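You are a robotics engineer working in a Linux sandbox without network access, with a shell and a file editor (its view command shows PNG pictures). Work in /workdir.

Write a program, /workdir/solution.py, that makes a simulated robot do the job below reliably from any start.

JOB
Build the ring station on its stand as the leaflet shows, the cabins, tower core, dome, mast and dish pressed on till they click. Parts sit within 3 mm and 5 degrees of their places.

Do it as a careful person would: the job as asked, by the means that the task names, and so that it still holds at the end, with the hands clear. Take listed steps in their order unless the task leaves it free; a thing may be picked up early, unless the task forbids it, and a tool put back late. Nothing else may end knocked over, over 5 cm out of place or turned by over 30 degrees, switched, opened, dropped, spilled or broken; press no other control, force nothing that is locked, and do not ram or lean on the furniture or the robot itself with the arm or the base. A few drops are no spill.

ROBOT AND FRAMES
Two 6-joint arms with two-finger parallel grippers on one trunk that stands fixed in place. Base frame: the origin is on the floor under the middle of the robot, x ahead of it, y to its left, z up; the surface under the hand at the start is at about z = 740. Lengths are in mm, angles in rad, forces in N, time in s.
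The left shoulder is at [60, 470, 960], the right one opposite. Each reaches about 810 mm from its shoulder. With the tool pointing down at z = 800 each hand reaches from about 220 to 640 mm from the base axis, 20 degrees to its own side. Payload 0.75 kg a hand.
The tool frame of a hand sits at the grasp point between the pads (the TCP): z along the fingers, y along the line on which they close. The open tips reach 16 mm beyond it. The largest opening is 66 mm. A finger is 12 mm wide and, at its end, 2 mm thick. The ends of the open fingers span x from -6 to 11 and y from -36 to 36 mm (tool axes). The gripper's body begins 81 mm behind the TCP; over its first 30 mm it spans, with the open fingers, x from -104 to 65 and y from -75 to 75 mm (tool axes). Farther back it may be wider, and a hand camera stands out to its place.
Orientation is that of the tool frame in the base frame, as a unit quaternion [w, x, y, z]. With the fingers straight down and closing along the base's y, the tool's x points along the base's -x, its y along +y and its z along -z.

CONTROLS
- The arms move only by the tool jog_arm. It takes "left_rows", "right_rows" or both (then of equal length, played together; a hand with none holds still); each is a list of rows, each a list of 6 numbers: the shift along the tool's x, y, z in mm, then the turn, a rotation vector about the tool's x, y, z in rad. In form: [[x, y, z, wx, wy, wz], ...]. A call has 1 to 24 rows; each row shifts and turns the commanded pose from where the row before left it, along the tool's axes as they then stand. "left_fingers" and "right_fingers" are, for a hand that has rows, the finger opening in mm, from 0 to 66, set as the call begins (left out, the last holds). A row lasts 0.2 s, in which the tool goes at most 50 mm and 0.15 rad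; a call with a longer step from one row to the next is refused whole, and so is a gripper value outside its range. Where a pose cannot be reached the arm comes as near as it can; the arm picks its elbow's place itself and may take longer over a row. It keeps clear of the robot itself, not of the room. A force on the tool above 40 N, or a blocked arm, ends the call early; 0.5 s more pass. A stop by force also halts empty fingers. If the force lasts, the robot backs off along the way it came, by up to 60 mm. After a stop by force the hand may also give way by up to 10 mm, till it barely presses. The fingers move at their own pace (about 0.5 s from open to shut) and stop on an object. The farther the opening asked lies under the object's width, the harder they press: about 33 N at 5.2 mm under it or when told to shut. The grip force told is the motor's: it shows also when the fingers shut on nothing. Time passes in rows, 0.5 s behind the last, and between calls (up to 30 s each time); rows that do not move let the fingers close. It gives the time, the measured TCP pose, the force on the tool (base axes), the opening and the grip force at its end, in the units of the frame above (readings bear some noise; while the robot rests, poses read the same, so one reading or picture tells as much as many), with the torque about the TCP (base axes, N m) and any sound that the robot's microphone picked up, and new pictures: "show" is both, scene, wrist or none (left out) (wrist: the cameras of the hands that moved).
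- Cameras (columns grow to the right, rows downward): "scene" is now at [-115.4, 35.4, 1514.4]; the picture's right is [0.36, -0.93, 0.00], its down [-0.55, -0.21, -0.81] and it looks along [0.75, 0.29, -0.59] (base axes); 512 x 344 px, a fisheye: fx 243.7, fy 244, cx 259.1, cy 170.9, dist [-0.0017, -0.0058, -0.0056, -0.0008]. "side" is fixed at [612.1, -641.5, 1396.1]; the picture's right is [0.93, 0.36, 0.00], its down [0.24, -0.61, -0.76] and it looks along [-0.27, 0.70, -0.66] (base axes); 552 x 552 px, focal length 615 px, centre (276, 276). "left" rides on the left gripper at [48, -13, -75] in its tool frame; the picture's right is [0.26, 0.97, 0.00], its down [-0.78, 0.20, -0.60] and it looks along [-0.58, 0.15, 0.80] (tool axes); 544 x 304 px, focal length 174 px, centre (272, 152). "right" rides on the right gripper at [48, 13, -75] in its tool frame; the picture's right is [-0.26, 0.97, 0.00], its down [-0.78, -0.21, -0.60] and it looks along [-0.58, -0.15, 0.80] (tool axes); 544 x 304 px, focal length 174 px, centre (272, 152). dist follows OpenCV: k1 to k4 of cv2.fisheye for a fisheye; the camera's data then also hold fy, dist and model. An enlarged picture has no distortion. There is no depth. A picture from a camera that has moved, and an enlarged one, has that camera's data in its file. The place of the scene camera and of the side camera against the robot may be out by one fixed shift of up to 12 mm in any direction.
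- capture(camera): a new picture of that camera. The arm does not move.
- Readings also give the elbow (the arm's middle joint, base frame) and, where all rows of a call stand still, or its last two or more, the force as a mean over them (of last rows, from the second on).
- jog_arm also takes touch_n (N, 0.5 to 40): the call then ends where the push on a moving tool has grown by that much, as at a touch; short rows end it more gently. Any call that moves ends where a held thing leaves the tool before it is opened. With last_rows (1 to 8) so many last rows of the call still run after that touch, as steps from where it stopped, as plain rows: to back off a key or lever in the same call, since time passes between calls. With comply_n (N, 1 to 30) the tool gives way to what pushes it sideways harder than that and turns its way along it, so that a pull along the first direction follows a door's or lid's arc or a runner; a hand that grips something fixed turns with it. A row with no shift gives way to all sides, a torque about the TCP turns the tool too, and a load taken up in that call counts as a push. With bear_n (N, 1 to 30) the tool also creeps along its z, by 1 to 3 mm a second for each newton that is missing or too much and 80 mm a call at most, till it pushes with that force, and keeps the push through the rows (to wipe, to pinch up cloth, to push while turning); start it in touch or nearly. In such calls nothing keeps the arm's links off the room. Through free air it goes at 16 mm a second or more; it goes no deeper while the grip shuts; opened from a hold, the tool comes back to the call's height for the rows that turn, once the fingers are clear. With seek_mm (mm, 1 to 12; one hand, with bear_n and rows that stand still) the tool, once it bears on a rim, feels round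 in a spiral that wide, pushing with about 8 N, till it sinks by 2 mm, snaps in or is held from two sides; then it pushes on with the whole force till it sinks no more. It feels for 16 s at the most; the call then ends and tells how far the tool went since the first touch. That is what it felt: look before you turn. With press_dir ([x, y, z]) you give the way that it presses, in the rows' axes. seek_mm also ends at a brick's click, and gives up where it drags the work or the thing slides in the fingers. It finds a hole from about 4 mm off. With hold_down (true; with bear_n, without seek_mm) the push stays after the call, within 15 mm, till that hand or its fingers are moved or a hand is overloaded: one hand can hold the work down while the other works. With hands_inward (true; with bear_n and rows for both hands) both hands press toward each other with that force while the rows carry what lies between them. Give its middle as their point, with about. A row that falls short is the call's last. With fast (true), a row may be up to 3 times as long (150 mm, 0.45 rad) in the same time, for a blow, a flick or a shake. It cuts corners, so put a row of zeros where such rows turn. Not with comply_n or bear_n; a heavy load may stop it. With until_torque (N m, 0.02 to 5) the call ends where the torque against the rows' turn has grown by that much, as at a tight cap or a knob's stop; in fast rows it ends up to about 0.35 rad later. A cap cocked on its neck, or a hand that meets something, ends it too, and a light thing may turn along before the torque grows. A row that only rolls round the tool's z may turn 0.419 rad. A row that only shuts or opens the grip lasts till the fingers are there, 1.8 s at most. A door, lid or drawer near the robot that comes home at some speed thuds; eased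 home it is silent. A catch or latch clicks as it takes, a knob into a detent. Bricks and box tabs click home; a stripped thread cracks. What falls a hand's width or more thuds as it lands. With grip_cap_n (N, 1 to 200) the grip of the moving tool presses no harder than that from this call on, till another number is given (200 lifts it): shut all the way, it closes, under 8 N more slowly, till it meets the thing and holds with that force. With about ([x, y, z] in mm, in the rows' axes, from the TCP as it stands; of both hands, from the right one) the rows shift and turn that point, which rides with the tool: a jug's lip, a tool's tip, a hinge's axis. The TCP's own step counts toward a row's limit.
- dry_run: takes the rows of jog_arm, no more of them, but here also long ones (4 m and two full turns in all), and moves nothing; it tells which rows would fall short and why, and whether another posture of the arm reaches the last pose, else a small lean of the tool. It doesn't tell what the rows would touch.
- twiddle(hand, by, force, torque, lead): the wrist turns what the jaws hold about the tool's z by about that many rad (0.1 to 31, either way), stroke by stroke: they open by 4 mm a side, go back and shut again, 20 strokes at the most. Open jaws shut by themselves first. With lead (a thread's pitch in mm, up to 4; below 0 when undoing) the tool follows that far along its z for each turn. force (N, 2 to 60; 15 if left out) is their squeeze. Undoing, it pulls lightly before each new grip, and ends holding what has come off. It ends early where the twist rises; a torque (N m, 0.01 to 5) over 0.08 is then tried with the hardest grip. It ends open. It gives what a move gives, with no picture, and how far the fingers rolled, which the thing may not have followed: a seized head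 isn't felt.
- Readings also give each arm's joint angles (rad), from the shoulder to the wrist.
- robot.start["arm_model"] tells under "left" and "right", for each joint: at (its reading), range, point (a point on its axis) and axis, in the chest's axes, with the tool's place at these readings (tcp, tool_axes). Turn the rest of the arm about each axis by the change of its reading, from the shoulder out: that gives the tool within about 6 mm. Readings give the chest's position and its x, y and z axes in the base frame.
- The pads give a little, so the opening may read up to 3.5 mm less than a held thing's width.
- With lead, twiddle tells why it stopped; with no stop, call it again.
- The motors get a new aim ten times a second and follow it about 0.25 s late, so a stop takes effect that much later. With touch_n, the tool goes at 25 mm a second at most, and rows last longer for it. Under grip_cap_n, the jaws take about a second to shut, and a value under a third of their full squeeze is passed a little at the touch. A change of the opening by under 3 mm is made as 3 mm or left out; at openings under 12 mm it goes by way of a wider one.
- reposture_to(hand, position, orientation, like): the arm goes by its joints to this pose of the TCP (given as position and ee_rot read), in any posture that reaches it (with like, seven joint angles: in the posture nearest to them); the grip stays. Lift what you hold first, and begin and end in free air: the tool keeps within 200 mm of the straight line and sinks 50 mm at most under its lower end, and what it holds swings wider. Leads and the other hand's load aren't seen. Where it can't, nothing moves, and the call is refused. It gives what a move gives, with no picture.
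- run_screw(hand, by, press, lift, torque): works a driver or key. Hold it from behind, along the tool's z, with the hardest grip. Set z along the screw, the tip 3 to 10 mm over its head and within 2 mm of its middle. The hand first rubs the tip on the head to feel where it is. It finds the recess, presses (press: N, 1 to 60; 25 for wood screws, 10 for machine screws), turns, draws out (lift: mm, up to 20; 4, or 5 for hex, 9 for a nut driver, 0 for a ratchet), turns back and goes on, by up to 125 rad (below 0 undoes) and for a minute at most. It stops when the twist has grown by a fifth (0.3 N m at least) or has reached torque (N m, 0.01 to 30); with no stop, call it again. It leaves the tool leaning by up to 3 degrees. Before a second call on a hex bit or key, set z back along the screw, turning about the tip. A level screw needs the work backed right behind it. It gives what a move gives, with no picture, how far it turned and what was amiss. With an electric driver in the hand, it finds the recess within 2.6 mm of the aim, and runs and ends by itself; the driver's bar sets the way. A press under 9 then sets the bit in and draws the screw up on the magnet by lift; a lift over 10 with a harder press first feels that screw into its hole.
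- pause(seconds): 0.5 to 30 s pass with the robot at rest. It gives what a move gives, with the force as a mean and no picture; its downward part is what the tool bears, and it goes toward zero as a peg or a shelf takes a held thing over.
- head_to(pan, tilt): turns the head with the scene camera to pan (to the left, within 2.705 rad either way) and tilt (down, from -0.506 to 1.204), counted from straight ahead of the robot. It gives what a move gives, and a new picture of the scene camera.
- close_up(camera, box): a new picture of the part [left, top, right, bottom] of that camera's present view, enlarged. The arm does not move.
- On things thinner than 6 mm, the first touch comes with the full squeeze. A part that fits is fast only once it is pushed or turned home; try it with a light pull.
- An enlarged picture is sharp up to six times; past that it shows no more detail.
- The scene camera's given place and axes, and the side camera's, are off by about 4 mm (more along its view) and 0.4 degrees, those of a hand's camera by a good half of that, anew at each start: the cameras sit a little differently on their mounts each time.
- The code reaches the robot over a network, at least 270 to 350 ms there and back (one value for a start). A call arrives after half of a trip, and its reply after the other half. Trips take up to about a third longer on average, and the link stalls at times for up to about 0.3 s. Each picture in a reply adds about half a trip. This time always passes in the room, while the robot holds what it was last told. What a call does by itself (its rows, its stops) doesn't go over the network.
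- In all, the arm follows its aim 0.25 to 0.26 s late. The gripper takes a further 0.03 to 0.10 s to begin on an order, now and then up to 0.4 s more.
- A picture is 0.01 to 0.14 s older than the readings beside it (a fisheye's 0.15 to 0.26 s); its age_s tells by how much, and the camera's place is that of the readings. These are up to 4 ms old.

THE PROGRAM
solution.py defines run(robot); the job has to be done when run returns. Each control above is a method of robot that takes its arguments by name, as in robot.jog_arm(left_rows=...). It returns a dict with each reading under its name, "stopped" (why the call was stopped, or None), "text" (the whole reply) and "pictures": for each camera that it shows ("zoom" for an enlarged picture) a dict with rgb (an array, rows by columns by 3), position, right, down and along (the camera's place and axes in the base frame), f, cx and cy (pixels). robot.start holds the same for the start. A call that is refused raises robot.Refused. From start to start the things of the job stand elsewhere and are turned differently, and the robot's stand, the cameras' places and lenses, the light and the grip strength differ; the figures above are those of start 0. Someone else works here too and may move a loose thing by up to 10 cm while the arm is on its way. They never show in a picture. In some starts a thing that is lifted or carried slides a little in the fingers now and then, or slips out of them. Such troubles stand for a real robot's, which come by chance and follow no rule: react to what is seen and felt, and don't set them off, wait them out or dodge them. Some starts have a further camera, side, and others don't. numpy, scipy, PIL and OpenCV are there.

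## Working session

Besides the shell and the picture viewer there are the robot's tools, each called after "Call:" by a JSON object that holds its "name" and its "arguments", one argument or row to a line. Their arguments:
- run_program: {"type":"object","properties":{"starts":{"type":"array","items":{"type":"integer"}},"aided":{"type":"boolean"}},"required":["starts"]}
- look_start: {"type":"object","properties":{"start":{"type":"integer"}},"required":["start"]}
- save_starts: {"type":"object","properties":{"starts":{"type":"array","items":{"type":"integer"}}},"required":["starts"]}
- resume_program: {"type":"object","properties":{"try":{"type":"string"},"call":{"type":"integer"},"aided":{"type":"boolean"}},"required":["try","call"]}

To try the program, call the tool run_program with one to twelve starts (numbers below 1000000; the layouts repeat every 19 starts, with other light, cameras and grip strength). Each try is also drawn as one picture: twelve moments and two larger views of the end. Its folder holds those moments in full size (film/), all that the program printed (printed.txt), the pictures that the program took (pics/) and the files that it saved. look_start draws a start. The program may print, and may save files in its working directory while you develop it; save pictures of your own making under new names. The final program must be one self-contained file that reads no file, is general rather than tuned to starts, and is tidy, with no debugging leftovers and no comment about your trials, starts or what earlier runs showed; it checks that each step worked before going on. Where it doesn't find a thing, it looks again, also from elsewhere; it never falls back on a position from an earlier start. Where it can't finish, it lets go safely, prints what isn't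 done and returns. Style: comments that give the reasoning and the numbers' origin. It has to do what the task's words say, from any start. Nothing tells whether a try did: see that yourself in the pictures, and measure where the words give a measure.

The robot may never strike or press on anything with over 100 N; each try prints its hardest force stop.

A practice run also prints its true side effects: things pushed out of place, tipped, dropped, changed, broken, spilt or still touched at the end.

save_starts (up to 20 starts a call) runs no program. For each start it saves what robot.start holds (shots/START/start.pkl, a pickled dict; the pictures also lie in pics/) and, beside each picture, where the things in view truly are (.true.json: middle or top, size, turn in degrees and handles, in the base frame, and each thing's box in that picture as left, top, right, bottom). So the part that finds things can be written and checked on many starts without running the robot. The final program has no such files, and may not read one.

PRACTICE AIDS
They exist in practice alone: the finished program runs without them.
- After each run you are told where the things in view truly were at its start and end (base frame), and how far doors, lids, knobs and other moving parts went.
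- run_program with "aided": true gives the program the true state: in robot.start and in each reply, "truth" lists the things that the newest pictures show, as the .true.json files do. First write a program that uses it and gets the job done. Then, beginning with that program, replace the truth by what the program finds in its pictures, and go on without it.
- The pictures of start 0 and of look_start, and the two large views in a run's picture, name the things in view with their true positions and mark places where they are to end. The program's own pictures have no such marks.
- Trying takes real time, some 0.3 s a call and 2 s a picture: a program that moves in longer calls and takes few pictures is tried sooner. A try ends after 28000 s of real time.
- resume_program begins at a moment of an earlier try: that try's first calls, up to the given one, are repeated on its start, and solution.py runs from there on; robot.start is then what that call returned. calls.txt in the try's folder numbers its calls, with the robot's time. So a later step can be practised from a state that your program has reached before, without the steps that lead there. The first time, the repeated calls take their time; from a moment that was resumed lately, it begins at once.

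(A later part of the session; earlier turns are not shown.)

```bash
cd /workdir; cat src/g_job.py; cat src/d_arm.py
```

```text
from f_plan import *

# ---------------------------------------------------------------------------------------------
# Moving about, and calibrating the arms
# ---------------------------------------------------------------------------------------------

PARKED = {'left': shift(200, 520, 1100) @ DOWN, 'right': shift(200, -560, 1100) @ DOWN}     # out of the head's view
# Ways (mm ahead and up) to shift a stop on a route when the leaflet, a panel or the robot's plate is too near.
DETOURS = [(0, 0), (0, 25), (-25, 0), (25, 0), (0, 50), (-50, 10), (50, 10), (0, 90), (-80, 40), (50, 90), (0, 150), (-120, 80)]
# The expected size of the six joints' offsets (rad) and of the hand's own shift (mm).
OFFSET_SIZE = np.r_[rad([1.5, 1, 1, 3, 2.5, 2.5]), 1.5, 1.5, 2.5]


def say(*words, **more):    #DEBUG
    pass    #DEBUG


class Workplace:
    """The two arms and the scene. One arm works at a time, while the other is parked."""

    def __init__(self, robot):
        self.robot, self.scene = robot, Scene(robot)
        self.arms = [Arm(robot, 'left'), Arm(robot, 'right')]
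        self.sightings, self.stand_poses, self.head_shift = [], [], np.zeros(2)

    def skyline(self):
        """The height that clears the station, wherever it may have been moved to."""
        return TABLE + self.scene.station.ends[..., 2].max() + 15

    def lowest(self, arm, T):
        P = np.r_[CORNERS, [TIP + (0, y, 0) for y in (-arm.opening / 2, arm.opening / 2)]]
        if arm.held:
            P = np.r_[P, carry(arm.held.P, arm.held.kind.skin[::10])]
        return carry(T, P)[:, 2].min()

    def room(self, arm, q, space):
        """The room round a hand and what it holds."""
        T = arm.tool(q)
        gaps = [arm.plate_gap(T, q), space.gap(T, 0, 66, False)]
        return min(gaps + [space.part_gap(arm.held.kind, T @ arm.held.P)] if arm.held else gaps)

    def raised(self, arm, q, height, ahead=0):
        """The joint angles q with the hand's lowest point brought to that height; the wrist stays as it is if it can't follow."""
        T = arm.tool(q)
        high = arm.joints_for(arm.within_reach(shift(ahead, 0, height - self.lowest(arm, T)) @ T))
        if high[4] < LOW[4] or np.abs(high - q)[3:].max() > 1.2:
            high[3:] = q[3:]
        return np.clip(high, LOW, HIGH)

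    def route(self, arm, goal):
        """Stops on the way to goal: just over the skyline, so that a part that slips doesn't fall far, and round what is higher."""
        space = Space(self.scene)
        heights = [max(self.skyline(), self.lowest(arm, arm.tool(q))) for q in (arm.q, goal)]
        ends = [self.raised(arm, q, height) for q, height in zip((arm.q, goal), heights)]
        step = apart(*map(arm.tool, ends))
        count = int(max(norm(step[:3]) / 40, np.abs(ends[1] - ends[0]).max() / .3)) + 2
        stops = []
        for k, (q, height) in enumerate(zip(np.linspace(*ends, count), np.linspace(*heights, count))):
            options = []
            for ahead, up in DETOURS if 0 < k < count - 1 else DETOURS[:2]:
                stop = self.raised(arm, q, height + up, ahead)
                options.append((min(self.room(arm, stop, space), 18), stop))
                if options[-1][0] == 18:
                    break
            stops.append(max(options, key=lambda o: o[0])[1])
        return stops

    def travel(self, arm, T, opening=None):
        for other in self.arms:
            if other is not arm and T is not PARKED[arm.name]:
                self.park(other)
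        goal, arm.parked = np.clip(arm.joints_for(arm.within_reach(T)), LOW, HIGH), False
        direct = self.scene.stand is None or not differ(arm.tool(), T, 60, 17)
        arm.follow([goal] if direct else self.route(arm, goal) + [goal], 25 if arm.held else 40, opening)
        arm.command(arm.aim)        # a long run of jogs leaves the command some mm off

    def park(self, arm):
        if not arm.parked:
            self.travel(arm, PARKED[arm.name])
            arm.parked = True

    def withdraw(self, arm):
        """Takes a held part out of the head's view of the stand, but keeps it over a tray in case it slips."""
        spots = [np.array([x, -270 * arm.side]) for x in (380, 440, 500)]
        poses = []
        for spot in spots:
            yaw = arm.side * np.arctan2(*(spot - arm.shoulder[:2])[::-1])
            T = arm.tool(np.r_[yaw, arm.q[1:]])
            poses.append(shift(*spot - T[:2, 3], self.skyline() + 5 - self.lowest(arm, T)) @ T)
        self.travel(arm, min(poses, key=arm.strain))

    def clear_view(self):
        for arm in self.arms:
            self.withdraw(arm) if arm.held else self.park(arm)

    def lookouts(self, arm, point, near, far, count):
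        """Easy poses, clear of everything, from which the hand's camera looks at a point from near to far mm away."""
        dice, space, tools = np.random.default_rng(1), Space(self.scene), []
        sight = arm.eye[:3, :3] @ unit(np.array([0, -.33, 1]))        # above the fingers in the picture
        for _ in range(2500):
            R = turn(np.r_[dice.uniform(-.8, .8, 2), 0]) @ (about_z(dice.uniform(-PI, PI)) @ DOWN)[:3, :3]
            T = pose(R, point - R @ (arm.eye[:3, 3] + sight * dice.uniform(near, far)))
            if (R @ sight)[2] < -.55 and arm.strain(T) < 2:
                if self.lowest(arm, T) > self.skyline() + 30 and space.gap(T, 0, 66, False) > 30:
                    tools.append(T)
                    if len(tools) == count:
                        break
        return tools

    def scan(self, arm, point):
        """Searches the table round a point from straight above, where the hand's camera sees more than the head's."""
        def camera(T):
            return (T @ arm.eye)[:3, 3]
        tools = self.lookouts(arm, point, 380, 480, 60)
        if tools:
            self.travel(arm, min(tools, key=lambda T: angle(camera(T) - point, UP) + .05 * arm.strain(T)), 66)
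            tiles = [arm.picture((u, v, u + 190, v + 106)) for u in (92, 262) for v in (0, 90)]       # all that is above the fingers
            view = mosaic(tiles, camera(arm.tool())[2] - TABLE)
            self.scene.find_parts(view)
            say('scan', len(self.scene.loose), [(t.kind.name[:4], round(float(t.merit), 2)) for t in self.scene.loose], show=(view, [(t.kind.shape, t.T) for t in self.scene.loose + self.scene.trays]))    #DEBUG

    def viewpoints(self, arm, count):
        """Poses from which to look at the stand, chosen one by one to tell most about the joints' offsets."""
        stand, gains = self.scene.stand.T, []
        tools = self.lookouts(arm, stand[:3, 3] + 45 * UP, 190, 330, 120)
        for T in tools:
            q, S = arm.joints_for(T), inv(T) @ stand
            moved = [inv(arm.tool(q + d[:6]) @ shift(*d[6:9])) @ stand @ shift(*d[9:11], 0) @ about_z(d[11]) for d in np.eye(12) * 1e-4]
            J = np.array([apart(S, M) for M in moved]).T * 1e4
            far = norm(S[:3, 3]) / 200
            gains.append(J.T @ inv(doubt_from(stand, T, .4, .2) + doubt(stand, .3 * far ** 2, .15 * far)) @ J)
        known, chosen = np.diag(np.r_[OFFSET_SIZE, 8, 8, .02] ** -2), []
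        for _ in range(min(count, len(tools))):
            k = max(set(range(len(tools))) - set(chosen), key=lambda k: np.linalg.slogdet(known + gains[k])[1])
            known = known + gains[k]
            chosen.append(k)
        route, q = [], arm.q
        while chosen:
            k = min(chosen, key=lambda k: np.abs(arm.joints_for(tools[k]) - q).max())
            chosen.remove(k)
            route.append(tools[k])
            q = arm.joints_for(tools[k])
        return route

    def solve_offsets(self):
        """Least squares over all sightings: each arm's offsets, the head camera's slip, and the stand's poses."""
        def stands(x):
            return [shift(*x[18:20] + d[:2], 0) @ T @ about_z(d[2]) for T, d in zip(self.stand_poses, x[20:].reshape(-1, 3))]

        def misfit(x):
            for arm, part in zip(self.arms, x[:18].reshape(2, 9)):
                arm.offset, arm.reach = part[:6], part[6:]
            poses = stands(x)
            return np.concatenate([x / size] + [weight @ apart(S, inv(arm.tool(q)) @ poses[k]) for arm, q, S, weight, k in self.sightings])
        size = np.r_[OFFSET_SIZE, OFFSET_SIZE, 10, 10, np.tile([1.5, 1.5, .01], len(self.stand_poses))]
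        x = least_squares(misfit, np.zeros(len(size)), x_scale=size, loss='soft_l1', f_scale=2).x
        misfit(x)
        self.scene.correct_slip(np.r_[x[18:20] - self.head_shift, 0])
        self.head_shift = x[18:20]
        self.scene.move_stand(stands(x)[-1])

    def calibrate(self, arm):
        """Looks at the stand from several sides. If it was moved meanwhile, the views count for nothing."""
        scene, first = self.scene, len(self.sightings)
        scene.move_stand(scene.stand_seen())
        self.stand_poses.append(shift(*-self.head_shift, 0) @ scene.stand.T)
        try:
            for T in self.viewpoints(arm, 7):
                self.travel(arm, T, 66)
                if arm.eye is arm.eye_read:
                    arm.find_eye()
                rough = len(self.sightings) - first < 2
                view = arm.look(scene.stand.points(), 1.7 if rough else 1.2)
                cov = doubt_from(scene.stand.T, view.tool, *((8, 3) if rough else (3, 1.5))) + doubt(scene.stand.T, 3, 1)
                fit = locate(scene.station, view, scene.stand.T, cov, 55 if rough else 25, rad([-8, -4, 0, 4, 8] if rough else [-3, 0, 3]))
                fit = Fit(scene.station, [view], fit.T, cov)
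                say('calibrate', arm.name, 'match %.2f' % fit.match, apart(scene.stand.T, fit.T) * (1, 1, 1, 57, 57, 57))    #DEBUG
                if fit.match > .55:
                    weight = np.linalg.cholesky(inv(4 * fit.cov + doubt_from(fit.T, view.tool, .4, .2))).T
                    self.sightings.append((arm, view.q, inv(view.tool) @ fit.T, weight, len(self.stand_poses) - 1))
                    self.solve_offsets()
            self.park(arm)
            moved = apart(shift(*self.head_shift, 0) @ self.stand_poses[-1], scene.stand_seen())
            say('stand moved', moved, np.degrees(arm.offset), arm.reach, scene.slip, arm.eye[:3, 3] - arm.eye_read[:3, 3])    #DEBUG
            arm.calibrated = norm(moved[:2]) < 4 and len(self.sightings) - first >= 4
        finally:
            if not arm.calibrated:
                del self.sightings[first:]
                self.solve_offsets()
        if not arm.calibrated:
            raise Trouble(f'the {arm.name} arm is not calibrated')
from c_vis import *

# ---------------------------------------------------------------------------------------------
# The arms
# ---------------------------------------------------------------------------------------------

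# Link lengths and joint ranges as robot.start["arm_model"] gives them. The upper arm is cranked.
UPPER, CRANK, FORE, HAND = np.hypot(300, 60), np.arctan2(60, 300), 300., 199.7
LOW = np.array([-3.05, -1.81, .2, -3.05, .1, -3.05])       # the wrist's pitch stays off its dead point at 0
HIGH = np.array([3.05, 1.22, 3.1, 3.05, 2.19, 3.05])
STRETCH = 594.      # farthest from the shoulder that the wrist is sent; the arm is straight at 606
DOWN = pose(np.diag([-1., 1., -1.]))
TIP = np.array([3.65, 0., 15.6])       # the middle of the fingers' ends in the tool's frame
# The plate that carries both arms ends at this x and z. Balls (tool frame, radius) that cover the hand keep off it.
PLATE = (210., 900.)
HULL = np.array([(0, 45, -96, 48), (0, -45, -96, 48), (-80, 0, -110, 42), (50, 0, -86, 36), (0, 0, -160, 55), (0, 0, -210, 55)], float)
# Each joint's stiffness (N m / rad), from the force that is read when the command lies beyond a hard stop,
# and the scatter (rad) with which it lands when it is sent somewhere.
STIFFNESS = np.array([70., 270., 250., 90., 125., 12.])
LANDING = np.array([.8, 1.2, 1.5, 1.4, 1.7, 2.]) * 1e-3
JOINT_SETS = [[j for j in range(6) if k >> j & 1] for k in range(1, 64)]


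def spin(a, i, j):
    """Rotation matrices for an array of angles, turning axis i toward axis j."""
    R = np.tile(EYE, np.shape(a) + (1, 1))
    R[..., i, i] = R[..., j, j] = np.cos(a)
    R[..., j, i] = np.sin(a)
    R[..., i, j] = -np.sin(a)
    return R


class Trouble(Exception):
    """A step didn't go as planned; the caller looks again and tries anew."""


class Arm:
    """One arm with its hand and camera.

    The motors' readings are off by a fixed angle in each joint, which calibration finds. Poses
    here are true ones; q and aim are the joint angles as read and as last commanded."""

    def __init__(self, robot, name):
        self.robot, self.name = robot, name
        self.side = 1 if name == 'right' else -1
        self.shoulder = np.array([60., -470. * self.side, 960.])
        self.offset, self.reach, self.extra_lag = np.zeros(6), np.zeros(3), np.zeros((2, 6))
        self.clicks = self.pops = 0
        self.note(robot.start)
        self.aim = self.q
        self.lens = View(robot.start['pictures'][name])
        self.eye_read = inv(self.forward(self.q)) @ self.lens.camera
        self.eye = self.eye_read
        self.parked, self.calibrated, self.held = False, False, None

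    def forward(self, q):
        s = self.side
        A = spin(s * q[0], 0, 1)
        F = A @ spin(q[1] + q[2], 2, 0)
        R = F @ spin(s * q[3], 0, 1) @ spin(q[4], 2, 0) @ spin(s * q[5], 0, 1)
        return pose(R, self.shoulder + UPPER * (A @ spin(q[1] + CRANK, 2, 0))[:, 2] + FORE * F[:, 2] + HAND * R[:, 2])

    def inverse(self, T):
        """The joint angles, elbow up, for a pose or an array of poses; stretched out where too far."""
        s = self.side
        w = T[..., :3, 3] - HAND * T[..., :3, 2] - self.shoulder
        d = norm(w, axis=-1)
        yaw = np.arctan2(w[..., 1], w[..., 0])
        bend = np.arccos(np.clip((d * d - UPPER ** 2 - FORE ** 2) / (2 * UPPER * FORE), -1, 1))
        lean = np.arccos(w[..., 2] / d) - np.arctan2(FORE * np.sin(bend), UPPER + FORE * np.cos(bend))
        M = spin(-lean - bend, 2, 0) @ spin(-yaw, 0, 1) @ T[..., :3, :3]
        return np.stack([s * yaw, lean - CRANK, bend + CRANK, s * np.arctan2(M[..., 1, 2], M[..., 0, 2]),
                         np.arccos(np.clip(M[..., 2, 2], -1, 1)), s * np.arctan2(M[..., 2, 1], -M[..., 2, 0])], -1)

    def tool(self, q=None):
        return self.forward((self.q if q is None else q) + self.offset) @ shift(*self.reach)

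    def joints_for(self, T):
        return self.inverse(T @ shift(*-self.reach)) - self.offset

    def plate_gap(self, T, q):
        """The room between the robot's own plate and the hand or the forearm."""
        def gap(x, z, radius):
            return np.hypot(np.maximum(x - PLATE[0], 0), np.maximum(z - PLATE[1], 0)) - radius
        x, z = (T[..., k, :3] @ HULL[:, :3].T + T[..., k, 3:] for k in (0, 2))
        pitch, back = q[..., 1:2] + q[..., 2:3], np.array([70., 140.])
        forearm = gap(x[..., -1:] - back * np.sin(pitch) * np.cos(q[..., :1]), z[..., -1:] - back * np.cos(pitch), 40)
        return np.minimum(gap(x, z, HULL[:, 3]).min(-1), forearm.min(-1))

    def strain(self, T):
        """How awkward poses are for this arm: 0 when easy, infinite when out of reach."""
        q = self.joints_for(T)
        bend = q[..., 2] - CRANK - .015
        d = np.sqrt(UPPER ** 2 + FORE ** 2 + 2 * UPPER * FORE * np.cos(np.maximum(bend, 0)))
        room = (np.minimum(q - LOW, HIGH - q) * (1, 1.8, 1, 1, 1, 1)).min(-1)       # the shoulder needs the least spare
        room = np.minimum(room, self.plate_gap(T, q) / 120)
        cost = (np.maximum(d - 555, 0) / 25) ** 2 + (np.maximum(.35 - room, 0) / .15) ** 2 + .3 * q[..., 3] ** 2
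        return np.where((d < STRETCH) & (room > .08) & (np.abs(q[..., 3]) < 2), cost, np.inf)

    def within_reach(self, T):
        """T, or where that would overstretch the arm, T leaning toward the shoulder and at last drawn there."""
        for _ in range(15):
            w = T[:3, 3] - HAND * T[:3, 2] - self.shoulder
            if norm(w) < STRETCH:
                return T
            T = pose(turn(.02 * np.cross(T[:3, 2], unit(w))) @ T[:3, :3], T[:3, 3])
        w = T[:3, 3] - HAND * T[:3, 2] - self.shoulder
        return shift(*-unit(w) * max(0, norm(w) - STRETCH)) @ T

    def jacobian(self, point):
        """How a point of the tool moves and how the tool turns (base axes) with each joint."""
        T = self.tool()
        return np.array([np.r_[carry(U, point) - carry(T, point), turn_of(U @ inv(T))]
                         for U in (self.tool(self.q + d) for d in np.eye(6) * 1e-4)]).T * 1e4

    def miss(self, T, point):
        """What the point (tool frame) and the tool's orientation lack of T, in base axes."""
        now = self.tool()
        return np.r_[carry(T, point) - carry(now, point), turn_of(T @ inv(now))]

    def note(self, reply):
        """Takes in a reply's readings. The joints are told to 1 mrad; the position sharpens them."""
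        q = np.array(reply[self.name + '_joint angles'])[[0, 1, 3, 4, 5, 6]]
        p = self.forward(q)[:3, 3]
        J = np.array([self.forward(q + d)[:3, 3] - p for d in np.eye(6) * 1e-4]).T * 1e4
        self.q = q + J.T @ np.linalg.solve(J @ J.T + 1e4 * EYE, reply[self.name + '_position'] - p)
        self.opening = reply[self.name + '_opening']
        self.force = np.array(reply[self.name + '_wrist_force'])
        self.reply = reply
        self.listen(reply)

    def listen(self, reply):
        for line in reply['text'].split('\n'):
            if line.startswith('heard'):
                self.clicks += line.count('snap') + line.count('click')
                self.pops += line.count('pop')

    def check(self):
        if self.reply['stopped']:
            self.aim = self.q       # a stop sets the command to the measured pose
            raise Trouble(self.reply['stopped'])

    def jog(self, rows, opening=None):
        args = {self.name + '_rows': [[float(x) for x in row] for row in rows]}
        if opening is not None:
            args[self.name + '_fingers'] = float(np.clip(opening, 0, 66))
        self.note(self.robot.jog_arm(show='none', **args))
        self.check()

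    def command(self, aim):
        """An absolute move. Unlike a jog it leaves no drift in the command, so the fine work is done by it."""
        T = self.forward(aim)
        x, y, z, w = Rotation.from_matrix(T[:3, :3]).as_quat().tolist()
        try:
            self.note(self.robot.reposture_to(hand=self.name, position=T[:3, 3].tolist(), orientation=[w, x, y, z],
                                              like=np.insert(aim, 2, 0).tolist()))
        except self.robot.Refused as refusal:
            raise Trouble(f'a move was refused ({refusal})')
        self.aim = aim
        self.check()

    def grip(self, opening):
        self.jog([[0] * 6] * 2, opening)

    def lag(self, q):
        """Friction and weight leave each joint off its command: by the first row when it last moved
        down its scale, by the second when up. Measured in free air; the shoulder's grows with reach."""
        r = UPPER * np.sin(q[1] + CRANK) + FORE * np.sin(q[1] + q[2])
        return np.array([[2.6, .074 * r, 11, 1.7, 5.5, 2.5], [-2.6, .027 * (r - 285), 1, -1.7, -.5, -3]]) * 1e-3 + self.extra_lag

    def lead(self, q, aim, goal):
        """The command that takes the joints from q, held by aim, to goal.

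        A joint that is to stay is commanded well inside its friction, where the scatter can't move it."""
        most, least = self.lag(goal)
        inside = np.minimum(2 * LANDING, (most - least) / 2)
        stay = np.clip(aim, q - most + inside, q - least - inside)
        return np.where(np.abs(goal - q) > 2e-5, goal - np.where(goal > q, least, most), stay)

    def follow(self, stops, pace=40., opening=None):
        """Runs through the joint angles in stops at pace mm a row, easing in and out."""
        aims, q = [self.aim], self.q
        for stop in stops:
            aims += [self.lead(q, aims[-1], q + (stop - q) * .1)]
            aims += [self.lead(q + (stop - q) * .1, aims[-1], stop)]
            q = stop
        fine = np.concatenate([np.linspace(a, b, 10, endpoint=False) for a, b in zip(aims, aims[1:])] + [aims[-1:]])
        poses = [self.forward(q) for q in fine]
        steps = np.array([apart(A, B) for A, B in zip(poses, poses[1:])])
        run = np.r_[0, np.cumsum(np.maximum(norm(steps[:, :3], axis=1) / pace, norm(steps[:, 3:], axis=1) / .13))]
        n = int(run[-1] + 1)
        shares = np.minimum(np.minimum(np.arange(1, n + 3), np.arange(n + 2, 0, -1)), 2.5) if n > 3 else np.ones(n)
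        at = np.r_[0, np.cumsum(shares)] / shares.sum() * run[-1]
        path = np.array([np.interp(at, run, column) for column in fine.T]).T
        rows = [apart(self.forward(a), self.forward(b)) for a, b in zip(path, path[1:])]
        for first in range(0, len(rows), 24):
            self.jog(rows[first:first + 24], opening)
        self.aim = path[-1]
        if norm(self.tool()[:3, 3] - self.tool(stops[-1])[:3, 3]) > 30:
            self.aim = self.q
            raise Trouble(f'the {self.name} arm fell short')

    def line(self, T, pace=15., opening=None):
        """A straight move."""
        A = self.tool()
        d = apart(A, T)
        n = int(norm(d[:3]) / 15) + 1
        self.follow([self.joints_for(nudge(A, d * (k + 1) / n)) for k in range(n)], pace, opening)

    def rise(self, mm, pace=15.):
        self.line(self.within_reach(shift(0, 0, mm) @ self.tool()), pace)

    def step(self, T, point, within, free=True):
        """One correction toward T by the readings; within scales the six parts of the miss.

        Every joint that moves lands a little off, so it uses the set of joints that promises the least
        remaining error. In free air, where they land also improves the model of their lag."""
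        e, J = self.miss(T, point) / within, self.jacobian(point) / np.array(within)[:, None]
        least, move = e @ e, None
        for chosen in JOINT_SETS:
            dq = np.zeros(6)
            dq[chosen] = np.linalg.solve(J[:, chosen].T @ J[:, chosen] + np.eye(len(chosen)) * 300, J[:, chosen].T @ e)
            left = ((J @ dq - e) ** 2).sum() + ((J * LANDING * (dq != 0)) ** 2).sum() / 2
            if left < least:
                least, move = left, dq
        if move is None:
            return False
        before = self.q
        self.command(self.lead(self.q, self.aim, self.q + move))
        for j in np.nonzero((self.q - before) * np.sign(move) > LANDING / 2)[0] if free else ():
            way = int(move[j] > 0)
            self.extra_lag[way, j] += .25 * np.clip((self.q - self.aim - self.lag(self.q)[way])[j], -.006, .006)
        return True

    def settle(self, T, point, within, tries=4):
        for _ in range(tries):
            if norm(self.miss(T, point) / within) < 1 or not self.step(T, point, within):
                return

    def bear(self, T, point, force):
        """Presses that point of the tool, held up at T, on what is under it with a force (N, base axes).

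        A command that merely lay deeper would also shove sideways, by about 0.7 of the push, since the joints
        give unequally. So each joint is commanded on by just its own torque over its stiffness."""
        q, J = self.joints_for(T), self.jacobian(point)
        lag, sinking = self.lag(q), np.linalg.solve(J, (0, 0, -1, 0, 0, 0))
        trail = lag.mean(0) + np.clip(sinking / 5e-4, -1, 1) * (lag[1] - lag[0]) / 2
        self.command(q - trail + J[:3].T @ force / 1000 / STIFFNESS)

    def picture(self, box):
        """That part of the hand camera's view, enlarged."""
        reply = self.robot.close_up(camera=self.name, box=[float(x) for x in box])
        self.listen(reply)
        view = View(reply['pictures']['zoom'])
        view.q = self.inverse(view.camera @ inv(self.eye_read))
        view.tool = self.tool(view.q)
        return view.variant(view.tool @ self.eye, [(fingers(self.opening), view.tool)])

    def look(self, points, border=1.25):
        """An enlarged picture that takes in these points."""
        size = np.array([self.lens.w, self.lens.h], float)
        uv = np.clip(self.lens.pixel(carry(inv(self.tool() @ self.eye), points)), 0, size)
        half = size / 2 * np.clip((np.ptp(uv, axis=0) * border / size).max(), 1 / 6, 1)
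        middle = np.clip((uv.min(0) + uv.max(0)) / 2, half, size - half)
        return self.picture(np.r_[middle - half, middle + half])

    def find_eye(self):
        """The camera sits some mm off its nominal place; the open fingertips in its picture tell how."""
        tips = [TIP + (0, y, z) for y in (-42, 42) for z in (0, -20)]
        view = self.look(carry(self.tool(), tips)).variant(self.eye_read)
        view.cover, shape, T = view.cover[:0], fingers(self.opening), pose()
        for _ in range(3):
            fit = Fit(shape, [view], pose(), doubt(pose(), 3, .02), T)
            T = fit.T
        if fit.match < .6:
            raise Trouble('the fingertips are not clear in the picture')
        self.eye = inv(T) @ self.eye_read
```

```bash
cd /workdir; cat src/e_scene.py
```

```text
from d_arm import *
from scipy.spatial import cKDTree

# ---------------------------------------------------------------------------------------------
# What is on the table, as the head camera finds it
# ---------------------------------------------------------------------------------------------

TABLE = 740.
TRAY_FLOOR = 5.
NEAR_TILES = [(x, y) for x in (350, 640) for y in (270, -60, -390)]
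ALL_TILES = NEAR_TILES + [(x, y) for x in (350, 640) for y in (590, -710)] + [(870, 400), (870, -450)]


class Kind:
    """What all parts of one kind share. A part's frame has its origin under it and z up as built.

    rests are the ways it can lie, the usual one first. symmetry counts the turns about z after which
    it looks the same. pinches are the places to hold it by: (middle, closing line, width, how far the
    fingertips reach past the middle, cost). entry is how far above its place it meets its pegs or its
    hole, and top the height at which fingertips can press on it, with their opening."""

    def __init__(self, name, paint, count, rests, symmetry, pinches=(), entry=0, top=None, clicks=False):
        self.name, self.paint, self.count, self.symmetry, self.pinches = name, paint, count, symmetry, pinches
        self.entry, self.top, self.clicks = entry, top, clicks
        self.shape, self.sketch = SHAPES[name], SKETCHES[name]
        self.skin = self.shape.skin(2 if count else 10 if name == 'leaflet' else 3)
        self.tree = cKDTree(self.skin)
        self.middle, self.half = (self.skin.min(0) + self.skin.max(0)) / 2, np.ptp(self.skin, axis=0) / 2
        self.radius = norm(self.skin - self.middle, axis=1).max()
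        self.spins = np.array([about_z(2 * PI * k / symmetry) for k in range(symmetry)])
        self.rests = []
        for R in rests:
            T = R @ shift(*-self.middle)
            self.rests.append(shift(0, 0, -carry(T, self.skin)[:, 2].min()) @ T)

    def lying(self, T):
        """Which rest the pose T is nearest to, and all poses that look like T and lie in that way."""
        poses, ups = T @ self.spins, np.array([R[2, :3] for R in self.rests])
        if self.symmetry == ROUND:       # a round part's x axis is put where the rests have it
            poses = T @ about_z(np.arctan2(-T[2, 1], -T[2, 0])) @ self.spins
        alike = poses[:, 2, :3] @ ups.T
        k = alike.max(0).argmax()
        return k, poses if abs(ups[k][2]) > .99 else poses[[alike[:, k].argmax()]]


FLAT, OVER = pose(), about_x(PI)
ROUND = 24      # a round part counts as having this many equal headings
ACROSS, ALONG = (0, 1, 0), (1, 0, 0)
KINDS = {k.name: k for k in [
    Kind('stand', GREY, 0, [FLAT], 2),
    Kind('ring_tray', SLATE, 0, [FLAT], 1),
    Kind('tower_tray', SLATE, 0, [FLAT], 1),
    Kind('leaflet', 0, 0, [FLAT], 1),
    Kind('cabin', ORANGE, 4, [FLAT, about_x(PI / 2), OVER, about_y(PI / 2)], 2,
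         [((0, 0, 10), ACROSS, 19.7, 6, 0), ((0, 0, 10), ALONG, 41.5, 6, .5)], 9, (18.5, 0), True),
    Kind('segment', WHITE, 4, [FLAT, OVER], 1,
         [((80.6 * np.cos(a) - 80, 80.6 * np.sin(a), 4.75), (np.cos(a), np.sin(a), 0), 17, 3.5, 4 * a * a)
          for a in rad([0, 10, -10, 20, -20, 29, -29])], 19, (9.5, 0)),
    Kind('deck', BLUE, 1, [FLAT, OVER], ROUND, [((0, 0, 5), ACROSS, 50, 3.5, 0)], 19, (10, 22)),
    Kind('dish', YELLOW, 1, [FLAT, OVER, about_y(rad(52))], ROUND, [((0, 0, 16), ACROSS, 36, 5, 0)], 7, (13, 8), True),
    Kind('mast', RED, 1, [about_y(rad(96))], ROUND,
         [((0, 0, z), ACROSS, 9.6, 3.5, cost) for z, cost in ((22, 0), (27, .5), (18, 1))], 9, (42, 0), True),
    Kind('dome', WHITE, 1, [FLAT, about_y(rad(100)), OVER], ROUND, [((0, 0, 6), ACROSS, 34, 4.5, 0)], 9, (23, 5), True),
    Kind('panel', NAVY, 2, [FLAT, about_x(PI / 2)], 2,
         [((0, 0, 68), ACROSS, 4, 6, 0), ((10, 0, 71), ACROSS, 4, 4, .6), ((-10, 0, 71), ACROSS, 4, 4, .6),
          ((0, 0, 71), ALONG, 32, 4, .7), ((0, 0, 60), ALONG, 32, 5, .7), ((0, 0, 45), ALONG, 32, 5, 1)], 12, (76, 0)),
    Kind('core', GREY, 1, [about_y(PI / 2), FLAT], ROUND,
         [((0, 0, 24), ACROSS, 28, 7, 0), ((0, 0, 38), ACROSS, 28, 5, 1), ((0, 0, 54), ACROSS, 9.9, 4, 3)], 14, (63, 0), True)]}

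# The leaflet's steps: each kind with its places in the stand's frame.
STEPS = [('segment', [about_z(PI / 4 + k * PI / 2) @ shift(80, 0, 48) for k in range(4)]),
         ('cabin', [about_z(k * PI / 2) @ shift(80, 0, 58) @ about_z(PI / 2) for k in range(4)]),
         ('core', [shift(0, 0, 48)]),
         ('deck', [shift(0, 0, 92)]),
         ('dome', [shift(0, 0, 102)]),
         ('mast', [shift(0, 0, 116.5)]),
         ('dish', [shift(0, 0, 151.5)]),
         ('panel', [shift(48, 0, 48), shift(-48, 0, 48)])]


class Thing:
    def __init__(self, kind, T, merit=1.):
        self.kind, self.T, self.merit = kind, T, merit
        self.failed = []        # the hands and grasps that didn't hold it
        self.relays = self.looks = 0        # how often it has been set down, and looked at in vain
        self.place = None       # its pose in the stand's frame, once it is on it
        self.clicked, self.home, self.high, self.pushes = False, False, 0., 0

    def failures(self, arm, grasp):
        """The added cost of trying again what has failed before."""
        return sum(1 + 3 * (a is arm and norm(apart(g.G, grasp.G) * (1, 1, 1, 20, 20, 20)) < 8) for a, g in self.failed)

    @property
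    def centre(self):
        return carry(self.T, self.kind.middle)

    def points(self):
        return carry(self.T, self.kind.skin)

    def overlaps(self, other):
        if norm(self.centre - other.centre) > self.kind.radius + other.kind.radius:
            return False
        return (other.kind.tree.query(carry(inv(other.T), self.points()))[0] < 3).mean() > .12


class Scene:
    """The stand, the trays, the leaflet, the loose parts and the parts built so far."""

    def __init__(self, robot):
        self.robot = robot
        self.stand, self.trays, self.leaflet = None, [], None
        self.loose, self.built = [], []
        self.phantoms = []                     # parts that a closer look didn't bear out
        self.station = SHAPES['stand']
        self.head = None
        self.slip = np.zeros(3)                # the head camera's true place less its stated one

    def station_without(self, thing):
        return SHAPES['stand'] + join(t.kind.shape.at(t.place) for t in self.built if t is not thing)

    def put_on(self, thing, place):
        thing.place, thing.T = place, self.stand.T @ place
        thing.clicked, thing.home, thing.pushes = False, False, 0
        self.built.append(thing)
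        self.station = self.station_without(None)

    def forget(self, thing):
        """The thing is no longer where it was, on the table or on the stand."""
        (self.loose if thing.place is None else self.built).remove(thing)
        thing.place, self.station = None, self.station_without(None)

    def open_places(self, kind):
        return [p for p in dict(STEPS)[kind.name] if not any(t.kind is kind and np.array_equal(t.place, p) for t in self.built)]

    def due(self):
        """The kind of part that the leaflet wants next, or None."""
        return next((KINDS[name] for name, _ in STEPS if self.open_places(KINDS[name])), None)

    def floor(self, P):
        """The height of the table or tray under these points."""
        P = np.asarray(P)
        z = np.full(P.shape[:-1], TABLE)
        for tray in self.trays:
            inside = (np.abs(carry(inv(tray.T), P)[..., :2]) < tray.kind.half[:2]).all(-1)
            z = np.where(inside, TABLE + TRAY_FLOOR, z)
        return z

    def inland(self, point):
        """How far a point lies inside the area that trays and stand span. That is surely table; its edges aren't known."""
        corners = [carry(t.T, np.array(rectangle(-1, 1, -1, 1, 0)) * t.kind.half) for t in self.trays]
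        hull = cv2.convexHull(np.concatenate(corners + [carry(self.stand.T, circle(90, 0))])[:, :2].astype(np.float32))
        return cv2.pointPolygonTest(hull, (float(point[0]), float(point[1])), True)

    def holders(self):
        """The poses of panels that stand in the tower tray's two holders."""
        return [t.T @ shift(97, y, TRAY_FLOOR + 1) @ about_z(PI / 2) for t in self.trays if t.kind.name == 'tower_tray' for y in (-45, 45)]

    def holder_of(self, kind, T):
        near = [H for H in self.holders() if kind.name == 'panel' and norm(carry(H, kind.middle) - carry(T, kind.middle)) < 20]
        return near[0] if near else None

    def resting(self, kind, T):
        """T set flat on the table or tray, in the way of lying that it is nearest to."""
        holder = self.holder_of(kind, T)
        if holder is not None:
            return holder
        rest, (T, *_) = kind.lying(T)
        up, middle = T[:3, :3] @ kind.rests[rest][2, :3], carry(T, kind.middle)
        R = turn(unit(np.cross(up, UP)) * angle(up, UP)) @ T[:3, :3]
        return pose(R, (*middle[:2], self.floor(middle) + carry(kind.rests[rest], kind.middle)[2])) @ shift(*-kind.middle)

    def photograph(self, spots):
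        """A sharp view from the head, pieced together from enlargements round these spots on the table."""
        if self.head is None:
            self.head = View(self.robot.head_to(pan=-.05, tilt=.9)['pictures']['scene'])
        tiles = []
        for x, y in spots:
            C = carry(inv(self.head.camera), (x, y, TABLE))
            off = np.hypot(*C[:2])
            u, v = self.head.c + self.head.f * np.arctan2(off, C[2]) * C[:2] / off      # the fisheye's projection
            tiles.append(View(self.robot.close_up(camera='scene', box=[u - 52, v - 52, u + 52, v + 52])['pictures']['zoom']))
        view = mosaic(tiles, 1000.)      # about a pixel to the millimetre, which the search is made for
        return view.variant(shift(*self.slip) @ view.camera)

    def correct_slip(self, d):
        """The head camera has turned out to stand d from where it was taken to, and so has all that it saw."""
        self.slip = self.slip + d
        for thing in [self.stand, self.leaflet] + self.trays + self.loose:
            if thing:
                thing.T = shift(*d) @ thing.T

    def drop_on_floor(self, view, T, kind, height):
        """T slid along the line of sight until the part's middle is at that height."""
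        centre = carry(T, kind.middle)
        return shift(*view.on_level(view.project(centre), height) - centre) @ T

    def find_large(self, view, kind, shape, spots, headings, reach):
        """The stand, a tray or the leaflet: the best match near any of the spots."""
        tries = []
        for spot in spots:
            piece = view.around(carry(shift(*spot), kind.middle), kind.radius + reach)
            tries += [(*sweep(shape, shift(*spot) @ about_z(a), piece, reach), piece) for a in headings]
        fits = []
        for _, T, piece in sorted(tries, key=lambda t: -t[0])[:4]:
            T = self.drop_on_floor(view, T, kind, TABLE + kind.middle[2])
            fits.append(Fit(shape, [piece], T, doubt(T, (15, 15, 6 if self.stand is None else 1), (.3, .3, 4))))
        return max(fits, key=lambda f: f.score)

    def find_stand(self, view):
        """Its black foot is the darkest large patch on the table."""
        dark = -cv2.blur(np.log(view.rgb[::4, ::4].max(2).astype(np.float32) + 10), (22, 18))
        P = view.on_level(np.stack(np.meshgrid(np.arange(dark.shape[1]), np.arange(dark.shape[0])), -1) * 4, TABLE)
        dark -= cv2.blur(dark, (50, 50)) + 9 * ((P[..., 0] < 300) | (P[..., 0] > 720) | (np.abs(P[..., 1] + 60) > 400))
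        spots = []
        for _ in range(3):
            spots.append(P.reshape(-1, 3)[dark.argmax()])
            dark[norm(P - spots[-1], axis=-1) < 80] = -99
        fit = self.find_large(view, KINDS['stand'], self.station, spots, np.arange(0, 2 * PI if self.built else PI, rad(6)), 45)
        if fit.match < .5:
            raise Trouble('the stand is not to be seen')
        return fit.T

    def first_survey(self):
        view = self.photograph(NEAR_TILES)
        T = self.find_stand(view)
        # The stand's size in the picture tells how far the camera is off along its line of sight.
        along = unit(T[:3, 3] - view.camera[:3, 3])
        self.slip = along * (TABLE - T[2, 3]) / along[2]
        view = view.variant(shift(*self.slip) @ view.camera)
        self.stand = Thing(KINDS['stand'], level(shift(*self.slip) @ T))
        y = T[1, 3]
        for name, spots in (('ring_tray', [(450, y + 250)]), ('tower_tray', [(450, y - 240)]), ('leaflet', [(660, y - 120), (660, y + 30)])):
            fit = self.find_large(view, KINDS[name], SKETCHES[name], [(*s, TABLE) for s in spots], rad(np.arange(-16, 17, 2.5)), 140)
            if fit.match > .4:
                thing = Thing(KINDS[name], level(fit.T))
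                if name == 'leaflet':
                    self.leaflet = thing
                else:
                    self.trays.append(thing)
        self.find_parts(view)

    def judge(self, view, kind, T, cov):
        """Fits a part near T. Its merit, up to 1, tells how well its edges and its colour are borne out."""
        piece = view.around(carry(T, kind.middle), kind.radius + 15)
        fit = Fit(kind.sketch, [piece], T, cov, first=1)
        mask = cv2.erode(piece.silhouette(kind.sketch, fit.T), np.ones((2, 2))) > 0
        filled = piece.likeness(kind.paint)[mask].mean() if mask.any() else 0
        return Thing(kind, fit.T, (fit.match + fit.rim) / 2 * min(1, .25 + 1.5 * filled) * fit.count / (fit.count + 3))

    def seeds(self, view, kind, count, within):
        """The pixels round which most edges of the kind's colour lie that no known thing explains."""
        free = view.rgb.any(2) * (1 - view.mask(view.cover[view.cover[:, :, 2].max(1) < 150]))       # less the hand's own fingers
        for shape, T in self.solids() + [(SHAPES['leaflet'], self.leaflet.T @ shift(0, 0, 6))] * bool(self.leaflet):
            free[view.silhouette(shape, T) > 0] = 0
        for tray in self.trays:
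            for u in Contour(tray.kind.shape, tray.T, view, 3000).u:
                cv2.circle(free, (round(u[0]), round(u[1])), 3, 0, -1)
        edges = view.once('edges', lambda: norm(np.dstack(view.slopes(1.)), axis=2))
        heat = edges ** 2 / (edges ** 2 + .04 ** 2) * view.likeness(kind.paint) * cv2.erode(free, np.ones((7, 7)))
        heat = cv2.GaussianBlur(heat.astype(np.float32), (0, 0), 8)[::4, ::4].copy()
        P = view.on_level(np.stack(np.meshgrid(np.arange(heat.shape[1]), np.arange(heat.shape[0])), -1) * 4, TABLE)
        heat[(P[..., 0] < 240) | (np.hypot(P[..., 0] - 60, np.abs(P[..., 1]) - 470) > 780) | (np.abs(P[..., 1]) > 750)] = 0
        out = []
        while len(out) < count and heat.max() > .015:
            v, u = np.unravel_index(heat.argmax(), heat.shape)
            out += [(4 * u, 4 * v)] * (self.inland(P[v, u]) > -within)
            cv2.circle(heat, (int(u), int(v)), int(3 + kind.radius / 7), 0, -1)
        return out

    def candidates(self, view, kind, seed, rests):
        """The best fits of a part that lies, in one of these ways, at about that pixel."""
        tries, reach = [], 12 + kind.radius * .6
        for rest in rests:
            height = carry(rest, kind.middle)[2]
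            spot = view.on_level(seed, TABLE + TRAY_FLOOR + height) - height * UP
            piece = view.around(spot + height * UP, kind.radius + reach)
            same = kind.symmetry if abs(rest[2, 2]) > .99 else 1
            for a in np.arange(0, 2 * PI / same - .01, rad(10 if kind.radius > 40 else 15)):
                tries.append((*sweep(kind.sketch, shift(*spot) @ about_z(a) @ rest, piece, reach), height))
        out = []
        for score, T, height in sorted(tries, key=lambda t: -t[0])[:4 * len(rests) + 8 * (kind.count == 1)]:
            T = self.drop_on_floor(view, T, kind, self.floor(carry(T, kind.middle)) + height)
            out.append(self.judge(view, kind, T, doubt(T, (8, 8, 2), (5, 5, 12))))
        return out

    def find_parts(self, view, within=170):
        """Confirms the trays and the loose parts in a view, then searches up to within mm outside them for the other parts."""
        for tray in self.trays:
            if view.shows(tray.points()[::50] + 12 * UP) > .7:
                self.refit_tray(view, tray)
        view = view.variant(cover=self.furniture())
        for thing in self.loose[:]:
            if view.shows(thing.points()[::10] + 3 * UP) > .7:
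                new = self.judge(view, thing.kind, thing.T, doubt(thing.T, (5, 5, 1), (2, 2, 5)))
                if new.merit < .3 or norm(new.centre - thing.centre) > 14:
                    self.forget(thing)
                elif new.merit > .45:
                    thing.T = self.resting(thing.kind, new.T)
        # Clear matches in the usual way of lying are taken first, so that they can't be mistaken for others.
        for most_rests, least_merit in ((1, .5), (4, .4)):
            for kind in (k for k in KINDS.values() if self.missing(k)):
                if kind.name == 'panel' and most_rests == 1:
                    found, least = [self.judge(view, kind, H, doubt(H, (3, 3, .5), 1)) for H in self.holders()], .35
                else:
                    seeds, least = self.seeds(view, kind, 2 + 3 * self.missing(kind), within), least_merit
                    found = [t for seed in seeds for t in self.candidates(view, kind, seed, kind.rests[:most_rests])]
                for thing in sorted(found, key=lambda t: -t.merit):
                    mistaken = any(t.kind is kind and norm(t.centre - thing.centre) < 12 for t in self.phantoms)
                    if thing.merit > least and self.missing(kind) and not mistaken and not any(map(thing.overlaps, self.loose)):
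                        thing.T = self.resting(kind, thing.T)
                        self.loose.append(thing)

    def refit_tray(self, view, tray):
        fit = Fit(tray.kind.shape, [view], tray.T, doubt(tray.T, (4, 4, .7), (.2, .2, 1.5)))
        if fit.match > .5 and fit.count > 150:
            tray.T = level(fit.T)
        return fit

    def refresh(self, view):
        """Brings the trays and the parts that a close view shows into line with it, so that the gaps between them are right."""
        for tray in self.trays:
            self.refit_tray(view.variant(cover=self.solids()), tray)
        for thing in self.loose:
            if view.shows(thing.points()[::10]) > .5:
                T = self.resting(thing.kind, thing.T)
                fit = Fit(thing.kind.shape, [view.variant(cover=self.beside(thing))], T, doubt(T, (4, 4, 1), (1, 1, 6)))
                if fit.match > .6 and fit.count > 30:
                    thing.T = self.resting(thing.kind, fit.T)

    def beside(self, thing):
        """All that may hide some of the thing."""
        near = [t for t in self.loose + self.trays if t is not thing and norm(t.centre - thing.centre) < t.kind.radius + 110]
        return [(self.station_without(thing) if thing.place is not None else self.station, self.stand.T)] + [(t.kind.shape, t.T) for t in near]

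    def stand_seen(self):
        """The stand's pose as the head camera has it now."""
        view = self.photograph([self.stand.T[:2, 3] + (25, 0)])
        fit = Fit(self.station, [view], self.stand.T, doubt(self.stand.T, (4, 4, .5), (.2, .2, 2)))
        return level(fit.T if fit.match > .55 else self.find_stand(self.photograph(NEAR_TILES)))

    def survey(self, tiles=NEAR_TILES, within=170):
        view = self.photograph(tiles)
        fit = Fit(self.station, [view.around(self.stand.centre, 170)], self.stand.T, doubt(self.stand.T, (4, 4, .5), (.2, .2, 2)))
        if fit.match < .55 or norm(fit.T[:2, 3] - self.stand.T[:2, 3]) > 5:
            self.move_stand(self.find_stand(view))
        self.find_parts(view, within)

    def move_stand(self, T):
        """The stand looks the same after half a turn; of the two, the pose nearer the last one is kept."""
        self.stand.T = level(T @ about_z(PI * (T[:3, 0] @ self.stand.T[:3, 0] < 0)))
        for thing in self.built:
            thing.T = self.stand.T @ thing.place

    def missing(self, kind):
        return kind.count - sum(t.kind is kind for t in self.loose + self.built)

    def lacks(self):
        return any(self.missing(kind) for kind in KINDS.values())

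    def furniture(self):
        return [(self.station, self.stand.T)] + [(t.kind.shape, t.T) for t in self.trays]

    def solids(self):
        return [(self.station, self.stand.T)] + [(t.kind.shape, t.T) for t in self.loose]


def level(T):
    """T set flat on the table."""
    return shift(T[0, 3], T[1, 3], TABLE) @ about_z(np.arctan2(T[1, 0], T[0, 0]))
```

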